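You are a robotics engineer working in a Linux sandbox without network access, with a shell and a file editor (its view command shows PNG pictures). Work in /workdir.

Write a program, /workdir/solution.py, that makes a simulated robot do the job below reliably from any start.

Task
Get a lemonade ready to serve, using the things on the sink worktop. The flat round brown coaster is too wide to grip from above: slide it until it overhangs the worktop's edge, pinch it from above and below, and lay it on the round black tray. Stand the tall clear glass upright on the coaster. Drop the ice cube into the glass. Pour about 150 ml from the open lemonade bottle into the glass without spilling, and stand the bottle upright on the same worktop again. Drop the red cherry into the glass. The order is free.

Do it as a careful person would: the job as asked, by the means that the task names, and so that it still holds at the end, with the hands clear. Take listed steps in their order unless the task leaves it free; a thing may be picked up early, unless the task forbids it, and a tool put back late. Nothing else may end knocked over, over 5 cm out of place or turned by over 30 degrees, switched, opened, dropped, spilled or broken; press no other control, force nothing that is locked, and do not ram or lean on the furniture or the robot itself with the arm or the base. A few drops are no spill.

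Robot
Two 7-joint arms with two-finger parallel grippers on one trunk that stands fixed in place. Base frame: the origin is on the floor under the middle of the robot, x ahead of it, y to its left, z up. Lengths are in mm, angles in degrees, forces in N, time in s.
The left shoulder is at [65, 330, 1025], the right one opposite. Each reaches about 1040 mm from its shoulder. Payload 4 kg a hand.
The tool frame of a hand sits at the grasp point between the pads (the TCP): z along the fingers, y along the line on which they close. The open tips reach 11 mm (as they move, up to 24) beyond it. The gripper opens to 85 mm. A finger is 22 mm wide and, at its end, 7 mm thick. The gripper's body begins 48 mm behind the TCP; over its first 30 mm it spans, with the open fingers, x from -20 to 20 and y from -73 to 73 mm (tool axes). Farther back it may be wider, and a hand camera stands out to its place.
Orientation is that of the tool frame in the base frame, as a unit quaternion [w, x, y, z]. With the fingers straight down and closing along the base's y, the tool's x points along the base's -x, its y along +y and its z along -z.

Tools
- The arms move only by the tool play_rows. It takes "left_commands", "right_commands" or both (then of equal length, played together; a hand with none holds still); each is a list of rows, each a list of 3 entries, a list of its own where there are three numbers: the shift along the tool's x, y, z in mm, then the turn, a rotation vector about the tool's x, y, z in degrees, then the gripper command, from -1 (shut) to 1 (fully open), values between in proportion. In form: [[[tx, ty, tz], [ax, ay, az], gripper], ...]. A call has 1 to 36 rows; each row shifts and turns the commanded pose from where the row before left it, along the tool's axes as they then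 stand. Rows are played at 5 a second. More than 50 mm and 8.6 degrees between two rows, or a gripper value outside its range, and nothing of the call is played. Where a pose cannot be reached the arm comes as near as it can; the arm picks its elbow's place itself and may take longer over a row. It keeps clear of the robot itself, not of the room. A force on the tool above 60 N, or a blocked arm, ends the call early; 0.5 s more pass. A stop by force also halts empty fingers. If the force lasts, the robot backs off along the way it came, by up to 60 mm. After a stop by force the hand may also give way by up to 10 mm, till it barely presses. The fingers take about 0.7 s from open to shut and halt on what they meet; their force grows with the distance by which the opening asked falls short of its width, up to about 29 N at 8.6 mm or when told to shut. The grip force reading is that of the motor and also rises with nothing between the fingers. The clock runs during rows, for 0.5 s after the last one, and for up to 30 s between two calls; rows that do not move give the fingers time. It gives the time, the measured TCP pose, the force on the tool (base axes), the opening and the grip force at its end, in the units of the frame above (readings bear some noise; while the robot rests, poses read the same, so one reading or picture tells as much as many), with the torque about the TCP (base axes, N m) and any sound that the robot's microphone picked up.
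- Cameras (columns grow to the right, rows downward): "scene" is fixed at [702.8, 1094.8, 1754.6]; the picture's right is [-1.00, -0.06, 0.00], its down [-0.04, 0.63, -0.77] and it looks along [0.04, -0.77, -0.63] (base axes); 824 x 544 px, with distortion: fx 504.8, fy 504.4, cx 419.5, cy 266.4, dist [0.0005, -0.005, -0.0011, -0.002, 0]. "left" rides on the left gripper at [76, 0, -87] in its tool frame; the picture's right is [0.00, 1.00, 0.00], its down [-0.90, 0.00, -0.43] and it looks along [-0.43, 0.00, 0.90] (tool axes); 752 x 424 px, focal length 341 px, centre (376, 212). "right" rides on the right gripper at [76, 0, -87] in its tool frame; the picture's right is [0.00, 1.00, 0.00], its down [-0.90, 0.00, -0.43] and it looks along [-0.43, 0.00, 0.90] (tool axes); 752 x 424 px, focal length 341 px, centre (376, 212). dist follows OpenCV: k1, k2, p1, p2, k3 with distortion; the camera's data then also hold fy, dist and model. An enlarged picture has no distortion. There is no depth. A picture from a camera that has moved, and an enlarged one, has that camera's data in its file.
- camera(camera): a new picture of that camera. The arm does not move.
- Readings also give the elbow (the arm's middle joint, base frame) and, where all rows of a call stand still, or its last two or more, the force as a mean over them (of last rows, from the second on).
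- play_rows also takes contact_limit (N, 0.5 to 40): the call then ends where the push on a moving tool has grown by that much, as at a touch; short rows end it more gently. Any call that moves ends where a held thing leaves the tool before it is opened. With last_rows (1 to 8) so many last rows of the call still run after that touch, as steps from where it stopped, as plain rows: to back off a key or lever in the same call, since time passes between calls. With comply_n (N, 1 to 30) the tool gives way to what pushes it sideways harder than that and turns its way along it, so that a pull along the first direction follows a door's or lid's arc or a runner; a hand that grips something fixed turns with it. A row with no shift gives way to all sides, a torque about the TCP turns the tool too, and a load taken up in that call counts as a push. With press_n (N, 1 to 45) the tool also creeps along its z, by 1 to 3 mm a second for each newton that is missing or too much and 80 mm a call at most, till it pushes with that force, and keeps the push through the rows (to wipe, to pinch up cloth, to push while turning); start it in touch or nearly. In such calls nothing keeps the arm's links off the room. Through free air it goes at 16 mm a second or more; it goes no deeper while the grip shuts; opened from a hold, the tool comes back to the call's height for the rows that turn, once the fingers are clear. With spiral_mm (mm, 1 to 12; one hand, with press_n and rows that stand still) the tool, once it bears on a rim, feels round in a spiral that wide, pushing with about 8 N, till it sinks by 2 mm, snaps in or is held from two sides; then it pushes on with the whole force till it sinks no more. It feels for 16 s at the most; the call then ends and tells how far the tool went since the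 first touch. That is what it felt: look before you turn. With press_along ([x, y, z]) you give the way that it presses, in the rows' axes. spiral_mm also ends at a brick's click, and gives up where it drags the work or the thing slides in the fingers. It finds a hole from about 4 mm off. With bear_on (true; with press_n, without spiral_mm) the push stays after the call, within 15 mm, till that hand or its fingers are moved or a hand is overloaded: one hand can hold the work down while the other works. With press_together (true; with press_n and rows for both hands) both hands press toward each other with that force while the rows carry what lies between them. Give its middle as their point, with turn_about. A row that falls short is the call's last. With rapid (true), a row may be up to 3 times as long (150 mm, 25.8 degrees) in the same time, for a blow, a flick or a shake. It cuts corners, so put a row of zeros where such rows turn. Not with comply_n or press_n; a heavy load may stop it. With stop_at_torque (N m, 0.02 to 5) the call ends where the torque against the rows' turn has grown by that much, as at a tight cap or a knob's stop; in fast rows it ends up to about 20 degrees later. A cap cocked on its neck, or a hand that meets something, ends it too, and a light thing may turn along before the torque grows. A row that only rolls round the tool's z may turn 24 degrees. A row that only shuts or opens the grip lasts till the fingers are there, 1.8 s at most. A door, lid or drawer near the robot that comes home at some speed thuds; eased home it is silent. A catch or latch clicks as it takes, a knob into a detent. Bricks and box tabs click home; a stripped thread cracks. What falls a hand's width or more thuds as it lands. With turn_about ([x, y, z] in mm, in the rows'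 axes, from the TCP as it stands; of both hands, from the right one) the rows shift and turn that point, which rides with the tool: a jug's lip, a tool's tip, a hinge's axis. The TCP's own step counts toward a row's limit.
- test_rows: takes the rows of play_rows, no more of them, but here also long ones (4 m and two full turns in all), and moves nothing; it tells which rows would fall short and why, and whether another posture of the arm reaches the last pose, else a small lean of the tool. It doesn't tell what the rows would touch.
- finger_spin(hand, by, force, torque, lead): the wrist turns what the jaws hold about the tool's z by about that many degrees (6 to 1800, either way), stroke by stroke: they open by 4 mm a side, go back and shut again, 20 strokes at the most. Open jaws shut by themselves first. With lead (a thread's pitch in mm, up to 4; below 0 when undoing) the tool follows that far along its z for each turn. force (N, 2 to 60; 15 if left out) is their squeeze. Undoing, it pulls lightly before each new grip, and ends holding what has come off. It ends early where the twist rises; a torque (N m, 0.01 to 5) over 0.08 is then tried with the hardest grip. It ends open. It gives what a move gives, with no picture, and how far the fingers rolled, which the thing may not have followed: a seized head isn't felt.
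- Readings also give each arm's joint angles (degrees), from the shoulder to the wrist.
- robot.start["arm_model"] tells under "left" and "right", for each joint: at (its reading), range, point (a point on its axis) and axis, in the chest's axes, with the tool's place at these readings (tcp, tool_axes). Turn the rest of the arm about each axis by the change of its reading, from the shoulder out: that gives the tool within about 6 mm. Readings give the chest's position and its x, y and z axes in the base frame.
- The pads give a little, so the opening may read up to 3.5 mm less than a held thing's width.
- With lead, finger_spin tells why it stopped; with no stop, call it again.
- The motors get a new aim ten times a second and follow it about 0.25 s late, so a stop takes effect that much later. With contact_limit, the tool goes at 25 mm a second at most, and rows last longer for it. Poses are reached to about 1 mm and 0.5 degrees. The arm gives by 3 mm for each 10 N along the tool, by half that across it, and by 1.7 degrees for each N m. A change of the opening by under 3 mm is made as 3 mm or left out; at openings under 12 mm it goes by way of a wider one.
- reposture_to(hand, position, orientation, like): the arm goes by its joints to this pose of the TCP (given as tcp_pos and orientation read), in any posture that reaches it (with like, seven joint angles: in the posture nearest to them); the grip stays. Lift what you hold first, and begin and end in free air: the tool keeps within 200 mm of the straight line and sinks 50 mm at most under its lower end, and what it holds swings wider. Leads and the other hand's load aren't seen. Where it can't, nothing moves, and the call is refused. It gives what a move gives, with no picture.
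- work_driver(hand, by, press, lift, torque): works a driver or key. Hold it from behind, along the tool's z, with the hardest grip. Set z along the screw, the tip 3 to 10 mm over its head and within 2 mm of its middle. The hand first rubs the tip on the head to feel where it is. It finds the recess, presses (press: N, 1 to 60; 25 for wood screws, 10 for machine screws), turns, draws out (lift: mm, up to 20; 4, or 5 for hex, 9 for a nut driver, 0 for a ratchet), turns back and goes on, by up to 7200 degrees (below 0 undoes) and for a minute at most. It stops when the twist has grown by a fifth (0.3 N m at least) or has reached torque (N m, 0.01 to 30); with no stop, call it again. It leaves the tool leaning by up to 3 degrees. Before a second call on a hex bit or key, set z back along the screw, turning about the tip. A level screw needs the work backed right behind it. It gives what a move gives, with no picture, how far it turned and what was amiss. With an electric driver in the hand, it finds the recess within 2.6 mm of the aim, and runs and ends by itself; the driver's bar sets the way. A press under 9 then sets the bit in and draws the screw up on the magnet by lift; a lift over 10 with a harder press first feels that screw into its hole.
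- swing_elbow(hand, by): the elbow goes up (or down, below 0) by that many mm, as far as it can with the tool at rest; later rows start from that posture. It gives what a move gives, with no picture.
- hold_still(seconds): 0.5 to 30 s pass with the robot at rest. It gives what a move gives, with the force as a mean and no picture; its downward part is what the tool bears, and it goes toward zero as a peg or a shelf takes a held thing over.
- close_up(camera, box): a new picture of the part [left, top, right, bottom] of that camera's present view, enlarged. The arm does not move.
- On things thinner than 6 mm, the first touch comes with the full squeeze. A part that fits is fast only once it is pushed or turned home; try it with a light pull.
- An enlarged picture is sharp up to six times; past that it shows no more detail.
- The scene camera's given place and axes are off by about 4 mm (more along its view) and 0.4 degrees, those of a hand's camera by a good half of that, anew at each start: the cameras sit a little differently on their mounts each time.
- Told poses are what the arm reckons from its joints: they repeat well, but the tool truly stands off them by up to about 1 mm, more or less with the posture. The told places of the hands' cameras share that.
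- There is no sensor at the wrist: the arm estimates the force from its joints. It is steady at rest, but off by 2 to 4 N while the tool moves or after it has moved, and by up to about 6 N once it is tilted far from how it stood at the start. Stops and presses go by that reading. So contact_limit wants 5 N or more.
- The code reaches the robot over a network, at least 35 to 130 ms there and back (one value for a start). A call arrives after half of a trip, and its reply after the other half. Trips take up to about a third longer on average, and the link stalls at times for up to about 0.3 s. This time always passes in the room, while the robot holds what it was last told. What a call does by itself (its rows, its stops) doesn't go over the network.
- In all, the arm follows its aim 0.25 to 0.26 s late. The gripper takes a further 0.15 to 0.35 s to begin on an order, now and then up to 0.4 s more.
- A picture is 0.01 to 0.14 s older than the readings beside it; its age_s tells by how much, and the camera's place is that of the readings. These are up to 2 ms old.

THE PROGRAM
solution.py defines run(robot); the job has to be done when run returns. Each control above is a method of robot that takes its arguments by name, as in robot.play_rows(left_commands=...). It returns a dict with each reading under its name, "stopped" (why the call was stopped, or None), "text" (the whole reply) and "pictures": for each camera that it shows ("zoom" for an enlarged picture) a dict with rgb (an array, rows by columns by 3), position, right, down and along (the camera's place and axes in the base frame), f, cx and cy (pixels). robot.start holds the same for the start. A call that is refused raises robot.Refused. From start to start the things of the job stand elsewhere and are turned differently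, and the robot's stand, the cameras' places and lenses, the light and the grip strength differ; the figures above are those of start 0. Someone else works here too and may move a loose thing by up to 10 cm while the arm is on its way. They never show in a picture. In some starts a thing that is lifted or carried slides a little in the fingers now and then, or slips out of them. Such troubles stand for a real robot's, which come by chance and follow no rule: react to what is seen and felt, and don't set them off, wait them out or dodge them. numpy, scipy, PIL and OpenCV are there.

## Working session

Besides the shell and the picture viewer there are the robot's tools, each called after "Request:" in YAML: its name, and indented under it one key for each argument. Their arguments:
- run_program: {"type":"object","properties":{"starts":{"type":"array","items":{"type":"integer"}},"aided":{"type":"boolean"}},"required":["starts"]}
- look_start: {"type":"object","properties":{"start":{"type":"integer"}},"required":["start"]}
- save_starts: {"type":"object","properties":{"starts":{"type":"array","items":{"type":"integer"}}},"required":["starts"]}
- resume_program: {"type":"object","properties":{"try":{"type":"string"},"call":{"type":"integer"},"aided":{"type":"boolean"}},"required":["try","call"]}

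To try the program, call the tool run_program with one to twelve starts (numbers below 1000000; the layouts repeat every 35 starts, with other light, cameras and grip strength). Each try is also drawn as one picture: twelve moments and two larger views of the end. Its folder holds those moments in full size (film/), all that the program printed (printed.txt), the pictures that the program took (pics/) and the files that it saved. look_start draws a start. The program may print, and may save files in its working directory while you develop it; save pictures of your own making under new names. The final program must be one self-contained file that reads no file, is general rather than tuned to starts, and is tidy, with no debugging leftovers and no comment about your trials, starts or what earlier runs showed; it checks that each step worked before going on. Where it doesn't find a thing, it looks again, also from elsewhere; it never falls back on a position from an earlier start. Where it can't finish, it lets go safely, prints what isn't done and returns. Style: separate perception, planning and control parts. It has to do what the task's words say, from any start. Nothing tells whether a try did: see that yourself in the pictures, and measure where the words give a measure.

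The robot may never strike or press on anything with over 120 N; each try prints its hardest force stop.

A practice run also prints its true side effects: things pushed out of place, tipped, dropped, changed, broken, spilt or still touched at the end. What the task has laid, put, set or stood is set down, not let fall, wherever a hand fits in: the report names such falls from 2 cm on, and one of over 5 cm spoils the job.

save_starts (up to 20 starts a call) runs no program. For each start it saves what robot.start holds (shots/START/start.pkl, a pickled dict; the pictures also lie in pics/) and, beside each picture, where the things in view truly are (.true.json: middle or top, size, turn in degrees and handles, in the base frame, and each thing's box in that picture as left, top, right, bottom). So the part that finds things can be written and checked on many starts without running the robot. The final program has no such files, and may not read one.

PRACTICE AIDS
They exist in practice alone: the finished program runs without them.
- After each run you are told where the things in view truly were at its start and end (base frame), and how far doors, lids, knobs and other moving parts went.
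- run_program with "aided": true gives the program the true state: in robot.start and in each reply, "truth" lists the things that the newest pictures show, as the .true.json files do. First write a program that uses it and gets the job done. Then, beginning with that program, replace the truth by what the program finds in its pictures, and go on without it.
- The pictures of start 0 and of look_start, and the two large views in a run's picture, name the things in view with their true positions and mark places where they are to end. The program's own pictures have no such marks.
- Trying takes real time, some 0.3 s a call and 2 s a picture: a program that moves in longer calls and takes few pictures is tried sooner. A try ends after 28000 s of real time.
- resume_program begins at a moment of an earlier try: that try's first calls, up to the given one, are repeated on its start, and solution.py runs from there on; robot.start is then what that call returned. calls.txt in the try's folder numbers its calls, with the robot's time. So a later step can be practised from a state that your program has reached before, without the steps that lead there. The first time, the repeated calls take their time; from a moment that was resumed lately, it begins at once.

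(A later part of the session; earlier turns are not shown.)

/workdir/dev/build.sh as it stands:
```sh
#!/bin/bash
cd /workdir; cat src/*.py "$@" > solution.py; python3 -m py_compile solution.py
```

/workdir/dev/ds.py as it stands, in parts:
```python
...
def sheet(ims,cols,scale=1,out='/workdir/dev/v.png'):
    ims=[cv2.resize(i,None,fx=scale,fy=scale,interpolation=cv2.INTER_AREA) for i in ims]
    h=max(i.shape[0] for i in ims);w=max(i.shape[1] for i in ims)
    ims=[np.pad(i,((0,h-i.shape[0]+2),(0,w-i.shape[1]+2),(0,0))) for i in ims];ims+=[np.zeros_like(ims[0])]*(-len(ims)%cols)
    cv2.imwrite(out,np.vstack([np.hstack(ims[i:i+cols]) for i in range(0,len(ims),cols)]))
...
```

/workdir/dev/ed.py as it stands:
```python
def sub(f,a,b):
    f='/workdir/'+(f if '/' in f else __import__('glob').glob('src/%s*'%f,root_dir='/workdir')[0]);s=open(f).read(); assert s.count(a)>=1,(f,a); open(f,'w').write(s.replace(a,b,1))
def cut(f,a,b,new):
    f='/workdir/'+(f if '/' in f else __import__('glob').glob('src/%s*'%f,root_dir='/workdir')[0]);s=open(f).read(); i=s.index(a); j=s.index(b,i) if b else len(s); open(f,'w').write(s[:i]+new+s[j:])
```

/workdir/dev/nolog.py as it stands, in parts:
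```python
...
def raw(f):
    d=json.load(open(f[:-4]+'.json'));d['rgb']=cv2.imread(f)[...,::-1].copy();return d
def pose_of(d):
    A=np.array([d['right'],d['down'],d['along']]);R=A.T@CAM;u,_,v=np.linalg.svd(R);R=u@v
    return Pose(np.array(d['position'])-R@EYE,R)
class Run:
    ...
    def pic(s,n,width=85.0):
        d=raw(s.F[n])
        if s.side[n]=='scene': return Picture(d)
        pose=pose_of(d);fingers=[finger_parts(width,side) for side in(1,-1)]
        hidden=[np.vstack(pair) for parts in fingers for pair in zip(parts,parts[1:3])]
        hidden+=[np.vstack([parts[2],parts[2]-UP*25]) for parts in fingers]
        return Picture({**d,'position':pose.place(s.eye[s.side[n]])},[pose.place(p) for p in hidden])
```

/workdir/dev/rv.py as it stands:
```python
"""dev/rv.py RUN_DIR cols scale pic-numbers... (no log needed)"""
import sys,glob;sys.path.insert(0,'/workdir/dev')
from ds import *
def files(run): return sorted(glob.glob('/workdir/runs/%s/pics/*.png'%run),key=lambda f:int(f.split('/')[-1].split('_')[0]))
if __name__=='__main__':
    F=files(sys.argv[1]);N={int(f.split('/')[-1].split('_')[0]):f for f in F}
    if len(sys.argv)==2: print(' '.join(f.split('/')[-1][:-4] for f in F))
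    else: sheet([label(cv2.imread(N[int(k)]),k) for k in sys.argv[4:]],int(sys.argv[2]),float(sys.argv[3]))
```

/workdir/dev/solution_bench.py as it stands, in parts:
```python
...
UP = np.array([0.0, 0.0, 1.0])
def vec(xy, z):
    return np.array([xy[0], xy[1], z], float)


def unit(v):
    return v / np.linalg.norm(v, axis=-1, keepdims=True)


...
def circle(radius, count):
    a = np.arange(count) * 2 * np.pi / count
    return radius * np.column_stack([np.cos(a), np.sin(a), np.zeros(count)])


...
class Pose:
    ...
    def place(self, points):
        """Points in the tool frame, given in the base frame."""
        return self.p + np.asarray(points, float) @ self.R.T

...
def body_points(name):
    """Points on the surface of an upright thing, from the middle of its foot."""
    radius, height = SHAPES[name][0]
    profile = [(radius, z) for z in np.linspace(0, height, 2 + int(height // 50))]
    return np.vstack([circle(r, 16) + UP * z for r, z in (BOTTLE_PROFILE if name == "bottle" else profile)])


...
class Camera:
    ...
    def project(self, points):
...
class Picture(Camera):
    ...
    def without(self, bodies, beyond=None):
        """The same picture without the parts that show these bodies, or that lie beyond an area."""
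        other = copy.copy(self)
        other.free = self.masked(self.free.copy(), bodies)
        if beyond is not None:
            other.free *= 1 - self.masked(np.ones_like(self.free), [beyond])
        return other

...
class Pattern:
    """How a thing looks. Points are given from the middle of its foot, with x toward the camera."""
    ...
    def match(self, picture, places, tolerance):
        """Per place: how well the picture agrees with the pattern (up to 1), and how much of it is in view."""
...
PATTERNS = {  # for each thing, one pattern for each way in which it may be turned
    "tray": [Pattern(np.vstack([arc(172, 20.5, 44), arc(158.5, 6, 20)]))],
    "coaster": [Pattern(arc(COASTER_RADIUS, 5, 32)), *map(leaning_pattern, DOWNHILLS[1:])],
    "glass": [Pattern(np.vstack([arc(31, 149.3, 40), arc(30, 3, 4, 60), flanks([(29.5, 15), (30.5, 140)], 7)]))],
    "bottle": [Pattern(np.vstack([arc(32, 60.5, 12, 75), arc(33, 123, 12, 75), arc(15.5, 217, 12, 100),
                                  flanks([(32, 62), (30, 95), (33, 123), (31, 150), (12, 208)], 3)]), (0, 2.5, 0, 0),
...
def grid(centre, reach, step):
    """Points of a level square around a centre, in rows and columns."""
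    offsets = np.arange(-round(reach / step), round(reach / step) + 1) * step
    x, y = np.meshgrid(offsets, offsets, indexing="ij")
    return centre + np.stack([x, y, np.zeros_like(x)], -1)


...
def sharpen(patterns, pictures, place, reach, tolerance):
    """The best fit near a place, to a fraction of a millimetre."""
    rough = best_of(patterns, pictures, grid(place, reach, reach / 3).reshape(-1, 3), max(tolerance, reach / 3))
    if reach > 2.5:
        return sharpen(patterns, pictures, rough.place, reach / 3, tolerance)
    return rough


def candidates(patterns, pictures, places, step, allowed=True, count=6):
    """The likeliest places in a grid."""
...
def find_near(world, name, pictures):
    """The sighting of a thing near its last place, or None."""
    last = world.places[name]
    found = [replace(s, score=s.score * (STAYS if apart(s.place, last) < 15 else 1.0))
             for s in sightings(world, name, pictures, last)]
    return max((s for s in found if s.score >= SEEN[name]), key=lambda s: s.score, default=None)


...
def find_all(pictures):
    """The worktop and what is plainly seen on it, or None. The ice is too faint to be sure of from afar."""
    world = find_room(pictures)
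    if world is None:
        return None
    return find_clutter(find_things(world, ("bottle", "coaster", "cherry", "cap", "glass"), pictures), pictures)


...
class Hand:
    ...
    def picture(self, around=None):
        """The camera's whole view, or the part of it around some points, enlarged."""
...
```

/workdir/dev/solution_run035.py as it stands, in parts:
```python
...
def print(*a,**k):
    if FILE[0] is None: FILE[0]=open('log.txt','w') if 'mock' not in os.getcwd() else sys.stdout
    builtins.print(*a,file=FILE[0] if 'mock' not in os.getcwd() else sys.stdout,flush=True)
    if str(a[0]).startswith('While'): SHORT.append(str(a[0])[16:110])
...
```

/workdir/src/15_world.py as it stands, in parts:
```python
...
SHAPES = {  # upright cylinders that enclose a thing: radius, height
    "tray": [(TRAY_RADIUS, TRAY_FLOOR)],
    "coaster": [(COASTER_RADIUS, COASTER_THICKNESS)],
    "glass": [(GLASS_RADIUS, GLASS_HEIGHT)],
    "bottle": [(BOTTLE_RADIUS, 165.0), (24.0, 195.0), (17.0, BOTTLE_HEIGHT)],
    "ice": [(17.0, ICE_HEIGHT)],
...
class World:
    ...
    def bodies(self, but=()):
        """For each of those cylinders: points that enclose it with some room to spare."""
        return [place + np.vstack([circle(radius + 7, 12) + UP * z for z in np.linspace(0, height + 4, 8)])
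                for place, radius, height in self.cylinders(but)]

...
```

View /workdir/dev/v.png

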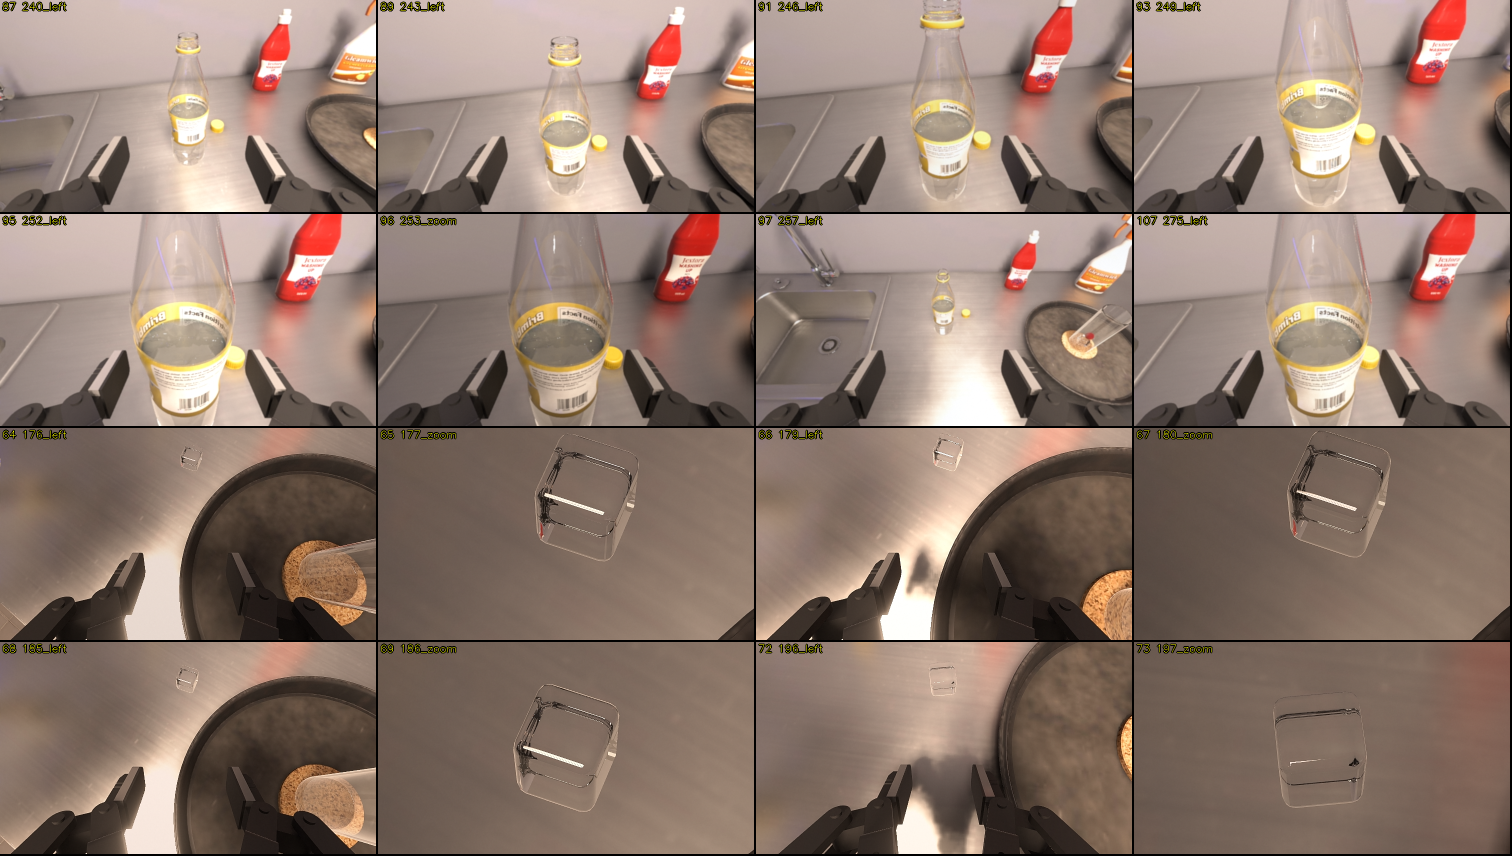

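```bash
cd /workdir; sed -n 1,57p src/24_find.py; sed -n 1,175p src/22_patterns.py
```

```text
SEEN = {"tray": 0.33, "coaster": 0.42, "glass": 0.48, "bottle": 0.43, "ice": 0.44, "cherry": 0.5, "cap": 0.45}
STAYS = 1.4         # how much more a sighting counts at the place where the thing was before
MOVED_BY = 130.0    # how far from its last place a thing is looked for at first


def find_eye(picture):
    """Where a hand's camera truly sits, from the open finger pads in a picture given in the tool frame."""
    rear, front = -26.7, 7.1
    edges = (((11, 43.8, rear), (11, 43.8, front), 8), ((11, 49, rear), (11, 49, front), 6),
             ((-10.6, 42.4, rear), (-10.6, 42.4, front), 8), ((11, 43, front), (11, 48, front), 4),
             ((-10.6, 43, rear), (-10.6, 45.4, rear), 2), ((11, 45, rear), (11, 48, rear), 3))
    lines = np.array([[a + (b - a) * (k + 0.5) / count, unit(b - a)] for *ends, count in edges for side in (1, -1)
                      for a, b in [np.array(ends) * [1, side, 1]] for k in range(count)])
    eye = EYE
    for step, tolerance in ((2.0, 1.0), (0.7, 0.5), (0.25, 0.25)):
        eyes = eye + step * corners(*[range(-4, 5)] * 3)
        scores = picture.support(lines[:, 0] + (picture.position - eyes)[:, None], lines[:, 1], tolerance).mean(1)
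        eye = eyes[scores.argmax()]
    return eye if scores.max() > 0.65 else EYE


def glare(picture, worktop):
    """The patch of the worktop under a hand's camera, in which the hand itself is mirrored."""
    return vec(picture.position, worktop.height) + circle(0.55 * (picture.position[2] - worktop.height), 12)


def sightings(world, name, pictures, centre=None):
    """Places at which a thing seems to be, best first: around a centre, or anywhere on the worktop."""
    worktop = world.worktop
    if name in ("ice", "cap"):
        others = world.bodies(but=("tray", name)) + world.rim()
        pictures = [picture.without(others + [glare(picture, worktop)] * (centre is not None), worktop.surface(8))
                    for picture in pictures]
    places = grid(worktop.at(300, 0), 700.0, 6.0) if centre is None else grid(centre, MOVED_BY, 6.0)
    places = world.set_down(name, places)
    allowed = worktop.margin(places) > (-10 if name == "coaster" else 20)
    for cylinder in world.clutter:
        allowed &= gap_to_cylinder(places, *cylinder) > (30 if name == "ice" else 0)
    if name == "ice":
        pictures = [picture.colourless() for picture in pictures]
        allowed &= np.abs(world.beyond_rim(places) + 3) > 17
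    patterns = PATTERNS[name][:1] if name == "coaster" and world.downhill is None else PATTERNS[name]
    rough = candidates(patterns, pictures, places, 6.0, allowed)
    found = [sharpen(patterns, pictures, place, 6.0, 1.5) for place in rough]
    return sorted(found, key=lambda s: -s.score) or [Sighting(0.0, worktop.at(300, 0))]


def noted(world, name, sighting):
    if name == "ice":
        world = replace(world, ice_yaw=ICE_YAWS[sighting.variant])
    if name == "coaster":
        world = replace(world, downhill=DOWNHILLS[sighting.variant])
    return (world.with_move if name in world.places else world.with_place)(name, sighting.place)




def arc(radius, height, count, spread=180.0):
    """Points and tangents of a level circle, so many degrees to either side of the x axis."""
    outward = np.array([heading(spread * ((2 * k + 1) / count - 1)) for k in range(count)])
    return np.stack([outward * radius + UP * height, np.cross(UP, outward)], 1)


def flanks(profile, count):
    """Points and tangents of both sides of a round body with this profile of radii and heights."""
    lines = []
    for (r0, z0), (r1, z1) in zip(profile, profile[1:]):
        for side, share in itertools.product((1, -1), (np.arange(count) + 0.5) / count):
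            step = np.array([0.0, side * (r1 - r0), z1 - z0])
            lines.append([np.array([0.0, side * r0, z0]) + share * step, unit(step)])
    return np.array(lines)


def rings(count, *sizes, spread=180.0):
    return np.vstack([arc(radius, height, count, spread)[:, 0] for radius, height in sizes])


def weighted_mean(values, weights):
    return (values * weights).sum(-1) / (weights.sum(-1) + 1e-3)


@dataclass
class Pattern:
    """How a thing looks. Points are given from the middle of its foot, with x toward the camera."""
    lines: np.ndarray             # points and tangents of its edges
    tint: tuple = None            # weights of the tints by which it stands out, scaled to give about 1
    inside: np.ndarray = None     # points that have this colour
    outside: np.ndarray = None    # points beside it, which have not
    sides: np.ndarray = None      # for a thing that is not round: from where each edge shows, as azimuth and spread

    def match(self, picture, places, tolerance):
        """Per place: how well the picture agrees with the pattern (up to 1), and how much of it is in view."""
        toward = unit((picture.position - places) * [1, 1, 0] + 1e-6)
        axes = np.stack([toward, np.cross(UP, toward), np.broadcast_to(UP, toward.shape)], 1)
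        facing = 1.0
        if self.sides is not None:
            azimuths = np.degrees(np.arctan2(toward[:, 1:2], toward[:, :1]))
            axes, facing = np.eye(3), np.abs(wrap(azimuths - self.sides[:, 0])) < self.sides[:, 1]
        points = places[:, None] + self.lines[:, 0] @ axes
        seen = picture.shows(points) * facing
        score = weighted_mean(picture.support(points, self.lines[:, 1] @ axes, tolerance), seen)
        if self.tint:
            within = weighted_mean(*picture.tint(places[:, None] + self.inside @ axes, self.tint))
            beside, shown = picture.tint(places[:, None] + self.outside @ axes, self.tint)
            usual = weighted_mean(beside, shown)
            contrast = within - usual - weighted_mean(np.abs(beside - usual[:, None]), shown)
            score = np.sqrt(np.maximum(score, 0) * np.maximum(np.tanh(contrast), 0)) * (shown.mean(1) > 0.3)
        return score, seen.sum(1) / (seen * 0 + facing).sum(1)

    def score(self, pictures, places, tolerance):
        """The agreement of all pictures that show each place."""
        total, weight = np.zeros((2, len(places)))
        probes = self.lines[::len(self.lines) // 4, 0]
        for picture in pictures:
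            in_view = np.flatnonzero(picture.shows(places[:, None] + probes).any(1))
            for part in np.split(in_view, range(2000, len(in_view), 2000)) if len(in_view) else ():
                score, seen = self.match(picture, places[part], tolerance)
                total[part] += score * seen ** 2
                weight[part] += seen ** 2
        return total / (weight + 0.2)


CUBE_LINES = (  # the camera's azimuth from a face's normal, its spread; places along and up that face, on level lines
    (0, 28, ((1.5, 12), (4.5, 12), (2.5, 1), (2.5, 24))),
    (45, 20, ((-2, 0.5), (1, 0.5), (4, 0.5), (7, 0.5), (5, 12))),
    (90, 25, ((-6, 11.5), (-2, 15), (2, 19), (6, 22))),
    (135, 20, ((-6, 12), (-6, 15), (-3, 14), (-3, 17.5), (0, 18), (4, 19))),
    (180, 28, ((1, 12.5), (3.5, 12.5), (6, 12.5))))


def cube_pattern(yaw):
    """The outline of the ice cube and the lines of its refraction, which differ with the side it is seen from."""
    lines, sides = [], []
    for normal, sense in itertools.product(yaw + np.arange(0, 360, 90), (1, -1)):
        out, along = heading(normal), heading(normal + 90 * sense)
        for azimuth, spread, spots in CUBE_LINES:
            lines += [[12.7 * out + offset * along + height * UP, along] for offset, height in spots]
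            sides += [(normal + azimuth * sense, spread)] * len(spots)
        lines += [[reach * (out + along) + height * UP, UP] for reach, height in ((9.4, 14), (12, 10))]
        sides += [(normal + 135 * sense, 30)] * 2
    return Pattern(np.array(lines), (0, -1.5, 0, 1.2), rings(8, (7, 12), (14, 12)), rings(16, (36, 12)),
                   np.array(sides))


def leaning_pattern(downhill):
    """The outline of the coaster where it leans on something and slopes down toward this azimuth."""
    lines = arc(COASTER_RADIUS, 0, 32) @ turn(heading(downhill + 90), 18).T + np.array([20 * UP, np.zeros(3)])
    return Pattern(lines, sides=np.full((len(lines), 2), 360.0))


ICE_YAWS = np.arange(0.0, 90.0, 7.5)
DOWNHILLS = [None, *range(0, 360, 30)]
PATTERNS = {  # for each thing, one pattern for each way in which it may be turned
    "tray": [Pattern(np.vstack([arc(172, 20.5, 44), arc(158.5, 6, 20)]))],
    "coaster": [Pattern(arc(COASTER_RADIUS, 5, 32)), *map(leaning_pattern, DOWNHILLS[1:])],
    "glass": [Pattern(np.vstack([arc(31, 149.3, 40), arc(30, 3, 4, 60), flanks([(29.5, 15), (30.5, 140)], 7)]))],
    "bottle": [Pattern(np.vstack([arc(32, 60.5, 12, 75), arc(33, 123, 12, 75), arc(15.5, 217, 12, 100),
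                                  flanks([(32, 62), (30, 95), (33, 123), (31, 150), (12, 208)], 3)]), (0, 2.5, 0, 0),
                       rings(8, (32, 63), (33, 120), (15.5, 217), spread=70),
                       np.vstack([rings(6, (32, 50), (15, 205), spread=60), flanks([(42, 70), (42, 125)], 4)[:, 0]]))],
    "ice": [cube_pattern(yaw) for yaw in ICE_YAWS],
    "cherry": [Pattern(arc(CHERRY_RADIUS, CHERRY_RADIUS, 12), (2.5, 0, 0, 0), rings(6, (3, 10), (7, 10)),
                       rings(12, (18, 10)))],
    "cap": [Pattern(np.vstack([arc(16, 16, 12), flanks([(16, 2), (16, 14)], 2)]), (0, 2, 0, 0),
                    rings(6, (6, 16), (13, 14)), rings(12, (32, 8)))],
}


@dataclass
class Sighting:
    score: float
    place: np.ndarray
    variant: int = 0


def grid(centre, reach, step):
    """Points of a level square around a centre, in rows and columns."""
    offsets = np.arange(-round(reach / step), round(reach / step) + 1) * step
    x, y = np.meshgrid(offsets, offsets, indexing="ij")
    return centre + np.stack([x, y, np.zeros_like(x)], -1)


def best_of(patterns, pictures, places, tolerance):
    scores = np.array([pattern.score(pictures, places, tolerance) for pattern in patterns])
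    variant, index = np.unravel_index(scores.argmax(), scores.shape)
    return Sighting(float(scores.max()), places[index], int(variant))


def sharpen(patterns, pictures, place, reach, tolerance):
    """The best fit near a place, to a fraction of a millimetre."""
    rough = best_of(patterns, pictures, grid(place, reach, reach / 3).reshape(-1, 3), max(tolerance, reach / 3))
    if reach > 2.5:
        return sharpen(patterns, pictures, rough.place, reach / 3, tolerance)
    return rough


def candidates(patterns, pictures, places, step, allowed=True, count=6):
    """The likeliest places in a grid."""
    flat, allowed = places.reshape(-1, 3), np.broadcast_to(allowed, places.shape[:2])
    scores = np.full(allowed.shape, -1.0)
    scores[allowed] = np.max([p.score(pictures, flat[allowed.ravel()], 0.7 * step) for p in patterns[::4]], 0)
    peaks = np.flatnonzero((scores == ndimage.maximum_filter(scores, 5)) & allowed)
    return flat[peaks[np.argsort(-scores.ravel()[peaks])[:count]]]
```

```bash
cd /workdir/dev; export OMP_NUM_THREADS=1 OPENBLAS_NUM_THREADS=1; cat > t_close.py <<'EOF'
"""Scores of the last look before gripping the glass or the bottle."""
from nolog import *
import re
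for d in sorted(sum((glob.glob('/workdir/runs/%s_start*'%a) for a in sys.argv[1:]),[])):
    run=d.split('/')[-1];C=[l.split()[3] for l in open(d+'/calls.txt')];s=''.join({'camera':'c','close_up':'z','play_rows':'.','test_rows':'t'}.get(c,'x') for c in C)
    r=Run(run);N=sorted(r.F);out=[]
    for m in re.finditer(r'(cz\.){4}cz',s):
        k=sum(x in'cz' for x in s[:m.end()]);row=[]
        for j in (k-4,k-2):
            P=[r.pic(N[j]),r.pic(N[j+1])]
            if j==k-4:
                pose=pose_of(raw(r.F[N[k-2]]));c=vec(pose.place(UP*22),910);name='bottle' if pose.R[2,2]>-0.12 or abs(pose.place(UP*22)[2]-1010)<3 and len(out) else 'glass'
            f=sharpen(PATTERNS[name],P,c,6.,1.5);g=grid(c,130,6.);far=np.linalg.norm(g-c,axis=2)>30
            o=max(sharpen(PATTERNS[name],P,x,6.,1.5).score for x in candidates(PATTERNS[name],P,g,6.,far,3))
            row.append('%.2f(%.2f)'%(f.score,o))
        out.append(name+' '+' '.join(row))
    print(run[-3:],' | '.join(out),flush=True)
EOF
(python t_close.py 047 037 > /tmp/c1.txt 2>&1) & python t_close.py 035 036 > /tmp/c2.txt 2>&1; wait; cat /tmp/c1.txt /tmp/c2.txt
```

```text
230 glass 0.83(0.23) 0.82(0.21) | bottle 0.57(0.23) 0.53(0.14)
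231 glass 0.84(0.24) 0.82(0.27) | bottle 0.55(0.13) 0.47(0.14)
232 glass 0.69(0.34) 0.70(0.34) | bottle 0.59(0.18) 0.56(0.19)
233 glass 0.79(0.20) 0.76(0.21) | bottle 0.56(0.36) 0.54(0.27)
234 glass 0.84(0.42) 0.81(0.37) | bottle 0.01(0.19) 0.03(0.08) | bottle 0.65(0.33) 0.60(0.28)
235 glass 0.83(0.24) 0.81(0.27) | glass 0.83(0.23) 0.81(0.26) | bottle 0.57(0.30) 0.57(0.23)
236 glass 0.80(0.26) 0.73(0.34) | bottle 0.59(0.12) 0.54(0.13)
237 glass 0.67(0.34) 0.71(0.37) | bottle 0.61(0.30) 0.63(0.10)
238 glass 0.78(0.34) 0.78(0.30) | glass 0.80(0.33) 0.78(0.33) | glass 0.81(0.35) 0.77(0.31) | bottle 0.65(0.30) 0.64(0.29)
239 glass 0.77(0.25) 0.73(0.28) | bottle 0.59(0.32) 0.61(0.24)
240 glass 0.73(0.44) 0.75(0.47) | bottle 0.59(0.18) 0.57(0.10)
241 glass 0.79(0.22) 0.76(0.21) | bottle 0.59(0.18) 0.50(0.13)
242 glass 0.77(0.49) 0.79(0.41) | bottle 0.59(0.22) 0.54(0.12)
243 glass 0.77(0.26) 0.73(0.29) | bottle 0.57(0.30) 0.58(0.23)
244 glass 0.82(0.27) 0.80(0.27) | bottle 0.58(0.28) 0.60(0.34)
245 glass 0.64(0.20) 0.62(0.23) | bottle 0.58(0.25) 0.56(0.15)
246 glass 0.65(0.41) 0.67(0.26) | bottle 0.58(0.25) 0.58(0.21)
247 glass 0.82(0.22) 0.80(0.26) | bottle 0.58(0.20) 0.54(0.11)
248 glass 0.82(0.29) 0.76(0.26) | bottle 0.46(0.28) 0.23(0.21) | bottle 0.42(0.27) 0.24(0.23)
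249 glass 0.79(0.22) 0.72(0.25) | bottle 0.58(0.17) 0.54(0.10)
250 glass 0.78(0.20) 0.75(0.25) | bottle 0.58(0.15) 0.60(0.16)
251 glass 0.82(0.23) 0.81(0.25) | bottle 0.65(0.28) 0.66(0.29)
252 glass 0.80(0.42) 0.78(0.40) | bottle 0.63(0.27) 0.64(0.24)
253 glass 0.79(0.22) 0.78(0.24) | bottle 0.47(0.25) 0.55(0.11)
175 glass 0.79(0.22) 0.80(0.23) | bottle 0.58(0.25) 0.55(0.17)
176 glass 0.66(0.34) 0.69(0.28) | bottle 0.58(0.25) 0.56(0.16)
177 glass 0.75(0.24) 0.74(0.22) | bottle 0.58(0.24) 0.55(0.09)
179 glass 0.77(0.25) 0.72(0.26) | bottle 0.57(0.15) 0.53(0.13)
180 glass 0.82(0.25) 0.79(0.27) | glass 0.83(0.25) 0.79(0.29) | bottle 0.62(0.15) 0.62(0.16)
182 glass 0.79(0.39) 0.80(0.38) | glass 0.82(0.36) 0.80(0.34) | bottle 0.62(0.23) 0.62(0.20)
185 glass 0.81(0.24) 0.75(0.29) | glass 0.82(0.25) 0.81(0.31) | bottle 0.57(0.18) 0.53(0.13)
192 glass 0.74(0.46) 0.72(0.51) | glass 0.75(0.40) 0.74(0.41) | bottle 0.65(0.30) 0.60(0.18)
201 glass 0.83(0.26) 0.74(0.33) | bottle 0.56(0.16) 0.50(0.14)
207 glass 0.74(0.45) 0.75(0.44) | bottle 0.62(0.21) 0.56(0.16)
208 glass 0.82(0.29) 0.79(0.35) | bottle 0.61(0.31) 0.60(0.20)
209 glass 0.73(0.22) 0.75(0.27) | bottle 0.62(0.25) 0.61(0.31)
213 glass 0.79(0.29) 0.73(0.28) | bottle 0.63(0.32) 0.59(0.25)
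216 glass 0.85(0.22) 0.85(0.24) | bottle 0.60(0.25) 0.62(0.23)
218 glass 0.80(0.22) 0.79(0.23) | bottle 0.47(0.24) 0.55(0.20)
219 glass 0.78(0.27) 0.76(0.29) | bottle 0.43(0.15) 0.48(0.17)
221 glass 0.73(0.33) 0.75(0.33) | bottle 0.57(0.29) 0.57(0.19)
222 glass 0.81(0.26) 0.77(0.29) | bottle 0.62(0.31) 0.60(0.21)
223 glass 0.76(0.22) 0.75(0.22) | bottle 0.61(0.29) 0.59(0.10)
224 glass 0.85(0.24) 0.84(0.27) | bottle 0.59(0.28) 0.60(0.24)
225 glass 0.74(0.21) 0.72(0.28) | bottle 0.59(0.18) 0.55(0.19)
226 glass 0.80(0.22) 0.81(0.24) | bottle 0.51(0.17) 0.40(0.13)
228 glass 0.81(0.22) 0.76(0.25) | bottle 0.60(0.18) 0.56(0.10)
229 glass 0.63(0.39) 0.65(0.33) | bottle 0.58(0.22) 0.54(0.23)
```

```bash
cd /workdir/dev; export OMP_NUM_THREADS=1 OPENBLAS_NUM_THREADS=1; cat > t_close2.py <<'EOF'
from nolog import *
import re
B=PATTERNS['bottle'][0];E=Pattern(B.lines);ims=[]
for run in sys.argv[1:]:
    d='/workdir/runs/'+run;C=[l.split()[3] for l in open(d+'/calls.txt')];s=''.join({'camera':'c','close_up':'z','play_rows':'.','test_rows':'t'}.get(c,'x') for c in C)
    r=Run(run);N=sorted(r.F);m=list(re.finditer(r'(cz\.){4}cz',s))[-1];k=sum(x in'cz' for x in s[:m.end()])
    pose=pose_of(raw(r.F[N[k-2]]));c=vec(pose.place(UP*22),910)
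    for j in (k-4,k-2):
        P=[r.pic(N[j]),r.pic(N[j+1])];f=sharpen([E],P,c,6.,1.5);b=sharpen([B],P,c,6.,1.5)
        print(run,'edges %.2f'%f.score,(f.place-c).round(1),'both %.2f'%b.score,(b.place-c).round(1),[np.round(B.match(p,f.place[None],1.5),2).ravel() for p in P])
        p=P[1];im=p.rgb[...,::-1].copy();toward=unit((p.position-f.place)*[1,1,0]);A=np.array([toward,np.cross(UP,toward),UP])
        for pts,col in((B.lines[:,0],(0,255,0)),(B.inside,(0,0,255)),(B.outside,(255,0,0))):
            for x in p.project(f.place+pts@A): cv2.circle(im,tuple(int(v) for v in x),3,col,-1)
        ims.append(im)
sheet(ims,4,.5)
EOF
python t_close2.py 047_start248 036_start226 036_start219 047_start253
```

```text
047_start248 edges 0.58 [-0.7  2.   0. ] both 0.42 [-0.7  2.   0. ] [array([0.57, 0.77], dtype=float32), array([0.41, 0.77], dtype=float32)]
047_start248 edges 0.55 [-0.7  2.   0. ] both 0.24 [-5.3 -2.   0. ] [array([0.51, 0.77], dtype=float32), array([0.25, 0.77], dtype=float32)]
036_start226 edges 0.45 [-1.3  1.3  0. ] both 0.51 [-1.3  0.7  0. ] [array([0.61, 0.77], dtype=float32), array([0.58, 0.77], dtype=float32)]
036_start226 edges 0.39 [-0.7  0.   0. ] both 0.40 [-1.3  0.7  0. ] [array([0.47, 0.77], dtype=float32), array([0.43, 0.77], dtype=float32)]
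036_start219 edges 0.57 [0. 0. 0.] both 0.43 [ 0.7 -0.7  0. ] [array([0.51, 0.77], dtype=float32), array([0.41, 0.77], dtype=float32)]
036_start219 edges 0.54 [ 0.  -0.7  0. ] both 0.48 [ 0.7 -0.7  0. ] [array([0.6 , 0.77], dtype=float32), array([0.42, 0.77], dtype=float32)]
047_start253 edges 0.48 [-2.   3.3  0. ] both 0.47 [-1.3  3.3  0. ] [array([0.56, 0.77], dtype=float32), array([0.51, 0.77], dtype=float32)]
047_start253 edges 0.44 [-1.3  3.3  0. ] both 0.55 [-1.3  2.7  0. ] [array([0.58, 0.7 ], dtype=float32), array([0.59, 0.7 ], dtype=float32)]
```

View /workdir/dev/v.png

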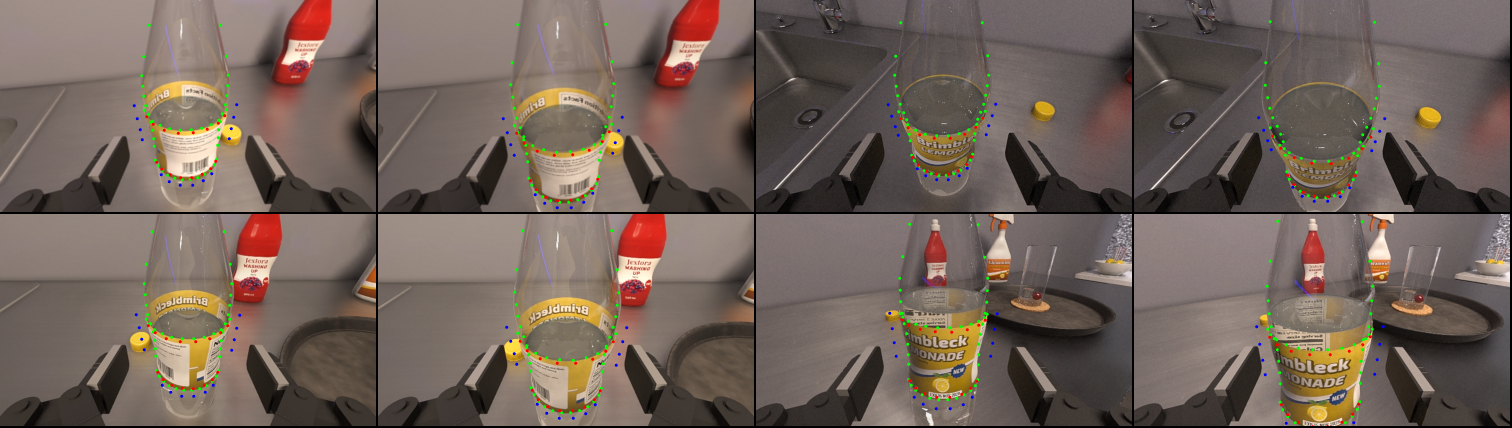

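```bash
cd /workdir; grep -n "def bodies" -B1 -A10 src/15*; grep -n "def body_points" -A8 src/*.py; grep -n "def find_all" -A16 src/24*; grep -n "SHAPES" -A8 src/05* | head -20
```

```text
112-
113:    def bodies(self, but=()):
114-        """For each of those cylinders: points that enclose it with some room to spare."""
115-        return [place + np.vstack([circle(radius + 7, 12) + UP * z for z in np.linspace(0, height + 4, 8)])
116-                for place, radius, height in self.cylinders(but)]
117-
118-    def rim(self):
119-        """For each short piece of the tray's rim: points that enclose it."""
120-        posts = self.places["tray"] + np.array([circle(radius, 24) + UP * z for z in (0, TRAY_RIM + 2)
121-                                                for radius in (TRAY_RADIUS - 20, TRAY_RADIUS + 4)])
122-        return list(np.vstack([posts, np.roll(posts, 1, 1)]).swapaxes(0, 1))
123-
src/15_world.py:21:def body_points(name):
src/15_world.py-22-    """Points on the surface of an upright thing, from the middle of its foot."""
src/15_world.py-23-    radius, height = SHAPES[name][0]
src/15_world.py-24-    profile = [(radius, z) for z in np.linspace(0, height, 2 + int(height // 50))]
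src/15_world.py-25-    return np.vstack([circle(r, 16) + UP * z for r, z in (BOTTLE_PROFILE if name == "bottle" else profile)])
src/15_world.py-26-
src/15_world.py-27-
src/15_world.py-28-@dataclass
src/15_world.py-29-class Worktop:
158:def find_all(pictures):
159-    """The worktop and what is plainly seen on it, or None. The ice is too faint to be sure of from afar."""
160-    world = find_room(pictures)
161-    if world is None:
162-        return None
163-    return find_clutter(find_things(world, ("bottle", "coaster", "cherry", "cap", "glass"), pictures), pictures)
164-
165-
166-def novelty(before, after, glass):
167-    """How much the lower part of the glass differs between two pictures from one place, against their grain."""
168-    across = np.cross(UP, unit(vec(before.position - glass, 0.0)))
169-    plane = np.array([across, UP, np.zeros(3)])
170-    patch = glass + UP * (GLASS_FLOOR + 22) + grid(np.zeros(3), 36, 0.5) @ plane
171-    inside = (np.abs((patch - glass) @ across) < 24) & (before.shows(patch) * after.shows(patch) > 0.5)
172-    if inside.mean() < 0.3:
173-        return 0.0
174-
```

```bash
cd /workdir; export OMP_NUM_THREADS=1 OPENBLAS_NUM_THREADS=1; sed -n 104,112p src/15_world.py; cd dev; cat > t_close3.py <<'EOF'
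from nolog import *
import re
B=PATTERNS['bottle']
for run in sys.argv[1:]:
    d='/workdir/runs/'+run;C=[l.split()[3] for l in open(d+'/calls.txt')];s=''.join({'camera':'c','close_up':'z','play_rows':'.','test_rows':'t'}.get(c,'x') for c in C)
    r=Run(run);N=sorted(r.F);m=list(re.finditer(r'(cz\.){4}cz',s))[-1];k=sum(x in'cz' for x in s[:m.end()])
    pose=pose_of(raw(r.F[N[k-2]]));c=vec(pose.place(UP*22),910)
    W=find_all([r.pic(n) for n in N[3:19]]);cap=W.places.get('cap');row=[]
    for j in range(k-10,k,2):
        P=[r.pic(N[j]),r.pic(N[j+1])];a=sharpen(B,P,c,6.,1.5)
        body=W.bodies(but=set(SHAPES)-{'cap'})[:1] if cap is not None else []
        b=sharpen(B,[p.without(body) for p in P],c,6.,1.5);row.append('%.2f>%.2f'%(a.score,b.score))
    print(run,cap,*row,(b.place-c).round(1))
EOF
python t_close3.py 047_start248 036_start226 036_start219 047_start253 036_start218 037_start231 047_start242
```

```text
    def beyond_rim(self, points):
        """How far points lie outside the crest of the tray's rim."""
        return np.linalg.norm((points - self.places["tray"])[..., :2], axis=-1) - (TRAY_RADIUS - 7)

    def cylinders(self, but=()):
        """Place, radius and height of the cylinders that enclose the things."""
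        return self.clutter + [(place, *shape) for name, place in self.places.items() if name not in but
                               for shape in SHAPES[name]]

047_start248 [844.22215711 300.08691137 910.        ] 0.55>0.55 0.43>0.43 0.39>0.39 0.42>0.42 0.24>0.24 [-5.3 -2.   0. ]
036_start226 [849.59234766 399.57154805 910.        ] 0.64>0.64 0.61>0.61 0.60>0.60 0.51>0.51 0.40>0.40 [-1.3  0.7  0. ]
036_start219 [898.44430901 400.78982895 910.        ] 0.66>0.66 0.54>0.54 0.50>0.50 0.43>0.40 0.48>0.46 [ 0.7 -0.7  0. ]
047_start253 [848.2204892  395.85573357 910.        ] 0.62>0.58 0.62>0.59 0.54>0.53 0.47>0.47 0.55>0.55 [-1.3  2.7  0. ]
036_start218 [848.88852464 399.50536261 910.        ] 0.63>0.57 0.64>0.59 0.58>0.55 0.47>0.47 0.55>0.55 [-0.7  1.3  0. ]
037_start231 [848.96285974 398.70538985 910.        ] 0.65>0.65 0.66>0.66 0.66>0.66 0.55>0.55 0.47>0.47 [0.7 0.  0. ]
047_start242 [851.92452655 401.31494893 910.        ] 0.66>0.66 0.64>0.64 0.63>0.63 0.59>0.59 0.54>0.54 [-1.3  0.7  0. ]
```

```bash
cd /workdir/dev; export OMP_NUM_THREADS=1 OPENBLAS_NUM_THREADS=1; sed -i "s/body=W.bodies(but=set(SHAPES)-{'cap'})\[:1\]/body=[cap+body_points('cap')*1.5]/" t_close3.py; python t_close3.py 047_start248 036_start226 036_start219 047_start253 036_start218 037_start231 047_start242
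```

```text
047_start248 [844.22215711 300.08691137 910.        ] 0.55>0.62 0.43>0.59 0.39>0.59 0.42>0.61 0.24>0.57 [-0.7  2.   0. ]
036_start226 [849.59234766 399.57154805 910.        ] 0.64>0.64 0.61>0.61 0.60>0.60 0.51>0.51 0.40>0.40 [-1.3  0.7  0. ]
036_start219 [898.44430901 400.78982895 910.        ] 0.66>0.66 0.54>0.65 0.50>0.62 0.43>0.63 0.48>0.57 [ 0.7 -0.7  0. ]
047_start253 [848.2204892  395.85573357 910.        ] 0.62>0.62 0.62>0.62 0.54>0.54 0.47>0.55 0.55>0.55 [-1.3  3.3  0. ]
036_start218 [848.88852464 399.50536261 910.        ] 0.63>0.63 0.64>0.64 0.58>0.58 0.47>0.56 0.55>0.57 [-0.7  1.3  0. ]
037_start231 [848.96285974 398.70538985 910.        ] 0.65>0.65 0.66>0.66 0.66>0.66 0.55>0.55 0.47>0.47 [0.7 0.  0. ]
047_start242 [851.92452655 401.31494893 910.        ] 0.66>0.66 0.64>0.64 0.63>0.63 0.59>0.59 0.54>0.54 [-1.3  0.7  0. ]
```

```bash
cd /workdir; export OMP_NUM_THREADS=1 OPENBLAS_NUM_THREADS=1
python - <<'EOF'
import sys;sys.path.insert(0,'dev')
from ed import *
sub('24','''                    for picture in pictures]
    places = grid(''','''                    for picture in pictures]
    if name == "bottle" and "cap" in world.places:    # the cap is as yellow as the label
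        pictures = [picture.without([world.places["cap"] + 1.5 * body_points("cap")]) for picture in pictures]
    places = grid(''')
EOF
dev/build.sh; python dev/lint.py; cp solution.py dev/solution_bench.py; cp solution.py dev/solution_final3.py; cd dev; python - <<'EOF'
from nolog import *
r=Run('047_start248');N=sorted(r.F);W=find_all([r.pic(n) for n in N[3:19]]);print(W.places)
print(find_near(W,'bottle',[r.pic(252),r.pic(253)]))
EOF
```

```text
unused ['run']
stage ['plan']
2396 lines; prints 3 open 0 []
{'tray': array([718.88888889, -46.66666667, 910.        ]), 'coaster': array([ 533.55549044, -475.91308863,  910.        ]), 'cherry': array([ 558.88882377, -227.91308863,  910.        ]), 'cap': array([844.22215711, 300.08691137, 910.        ]), 'glass': array([ 800.22215711, -302.5797553 ,  910.        ])}
Traceback (most recent call last):
  File "<stdin>", line 3, in <module>
  File "/workdir/dev/solution_bench.py", line 687, in find_near
    last = world.places[name]
           ~~~~~~~~~~~~^^^^^^
KeyError: 'bottle'
```

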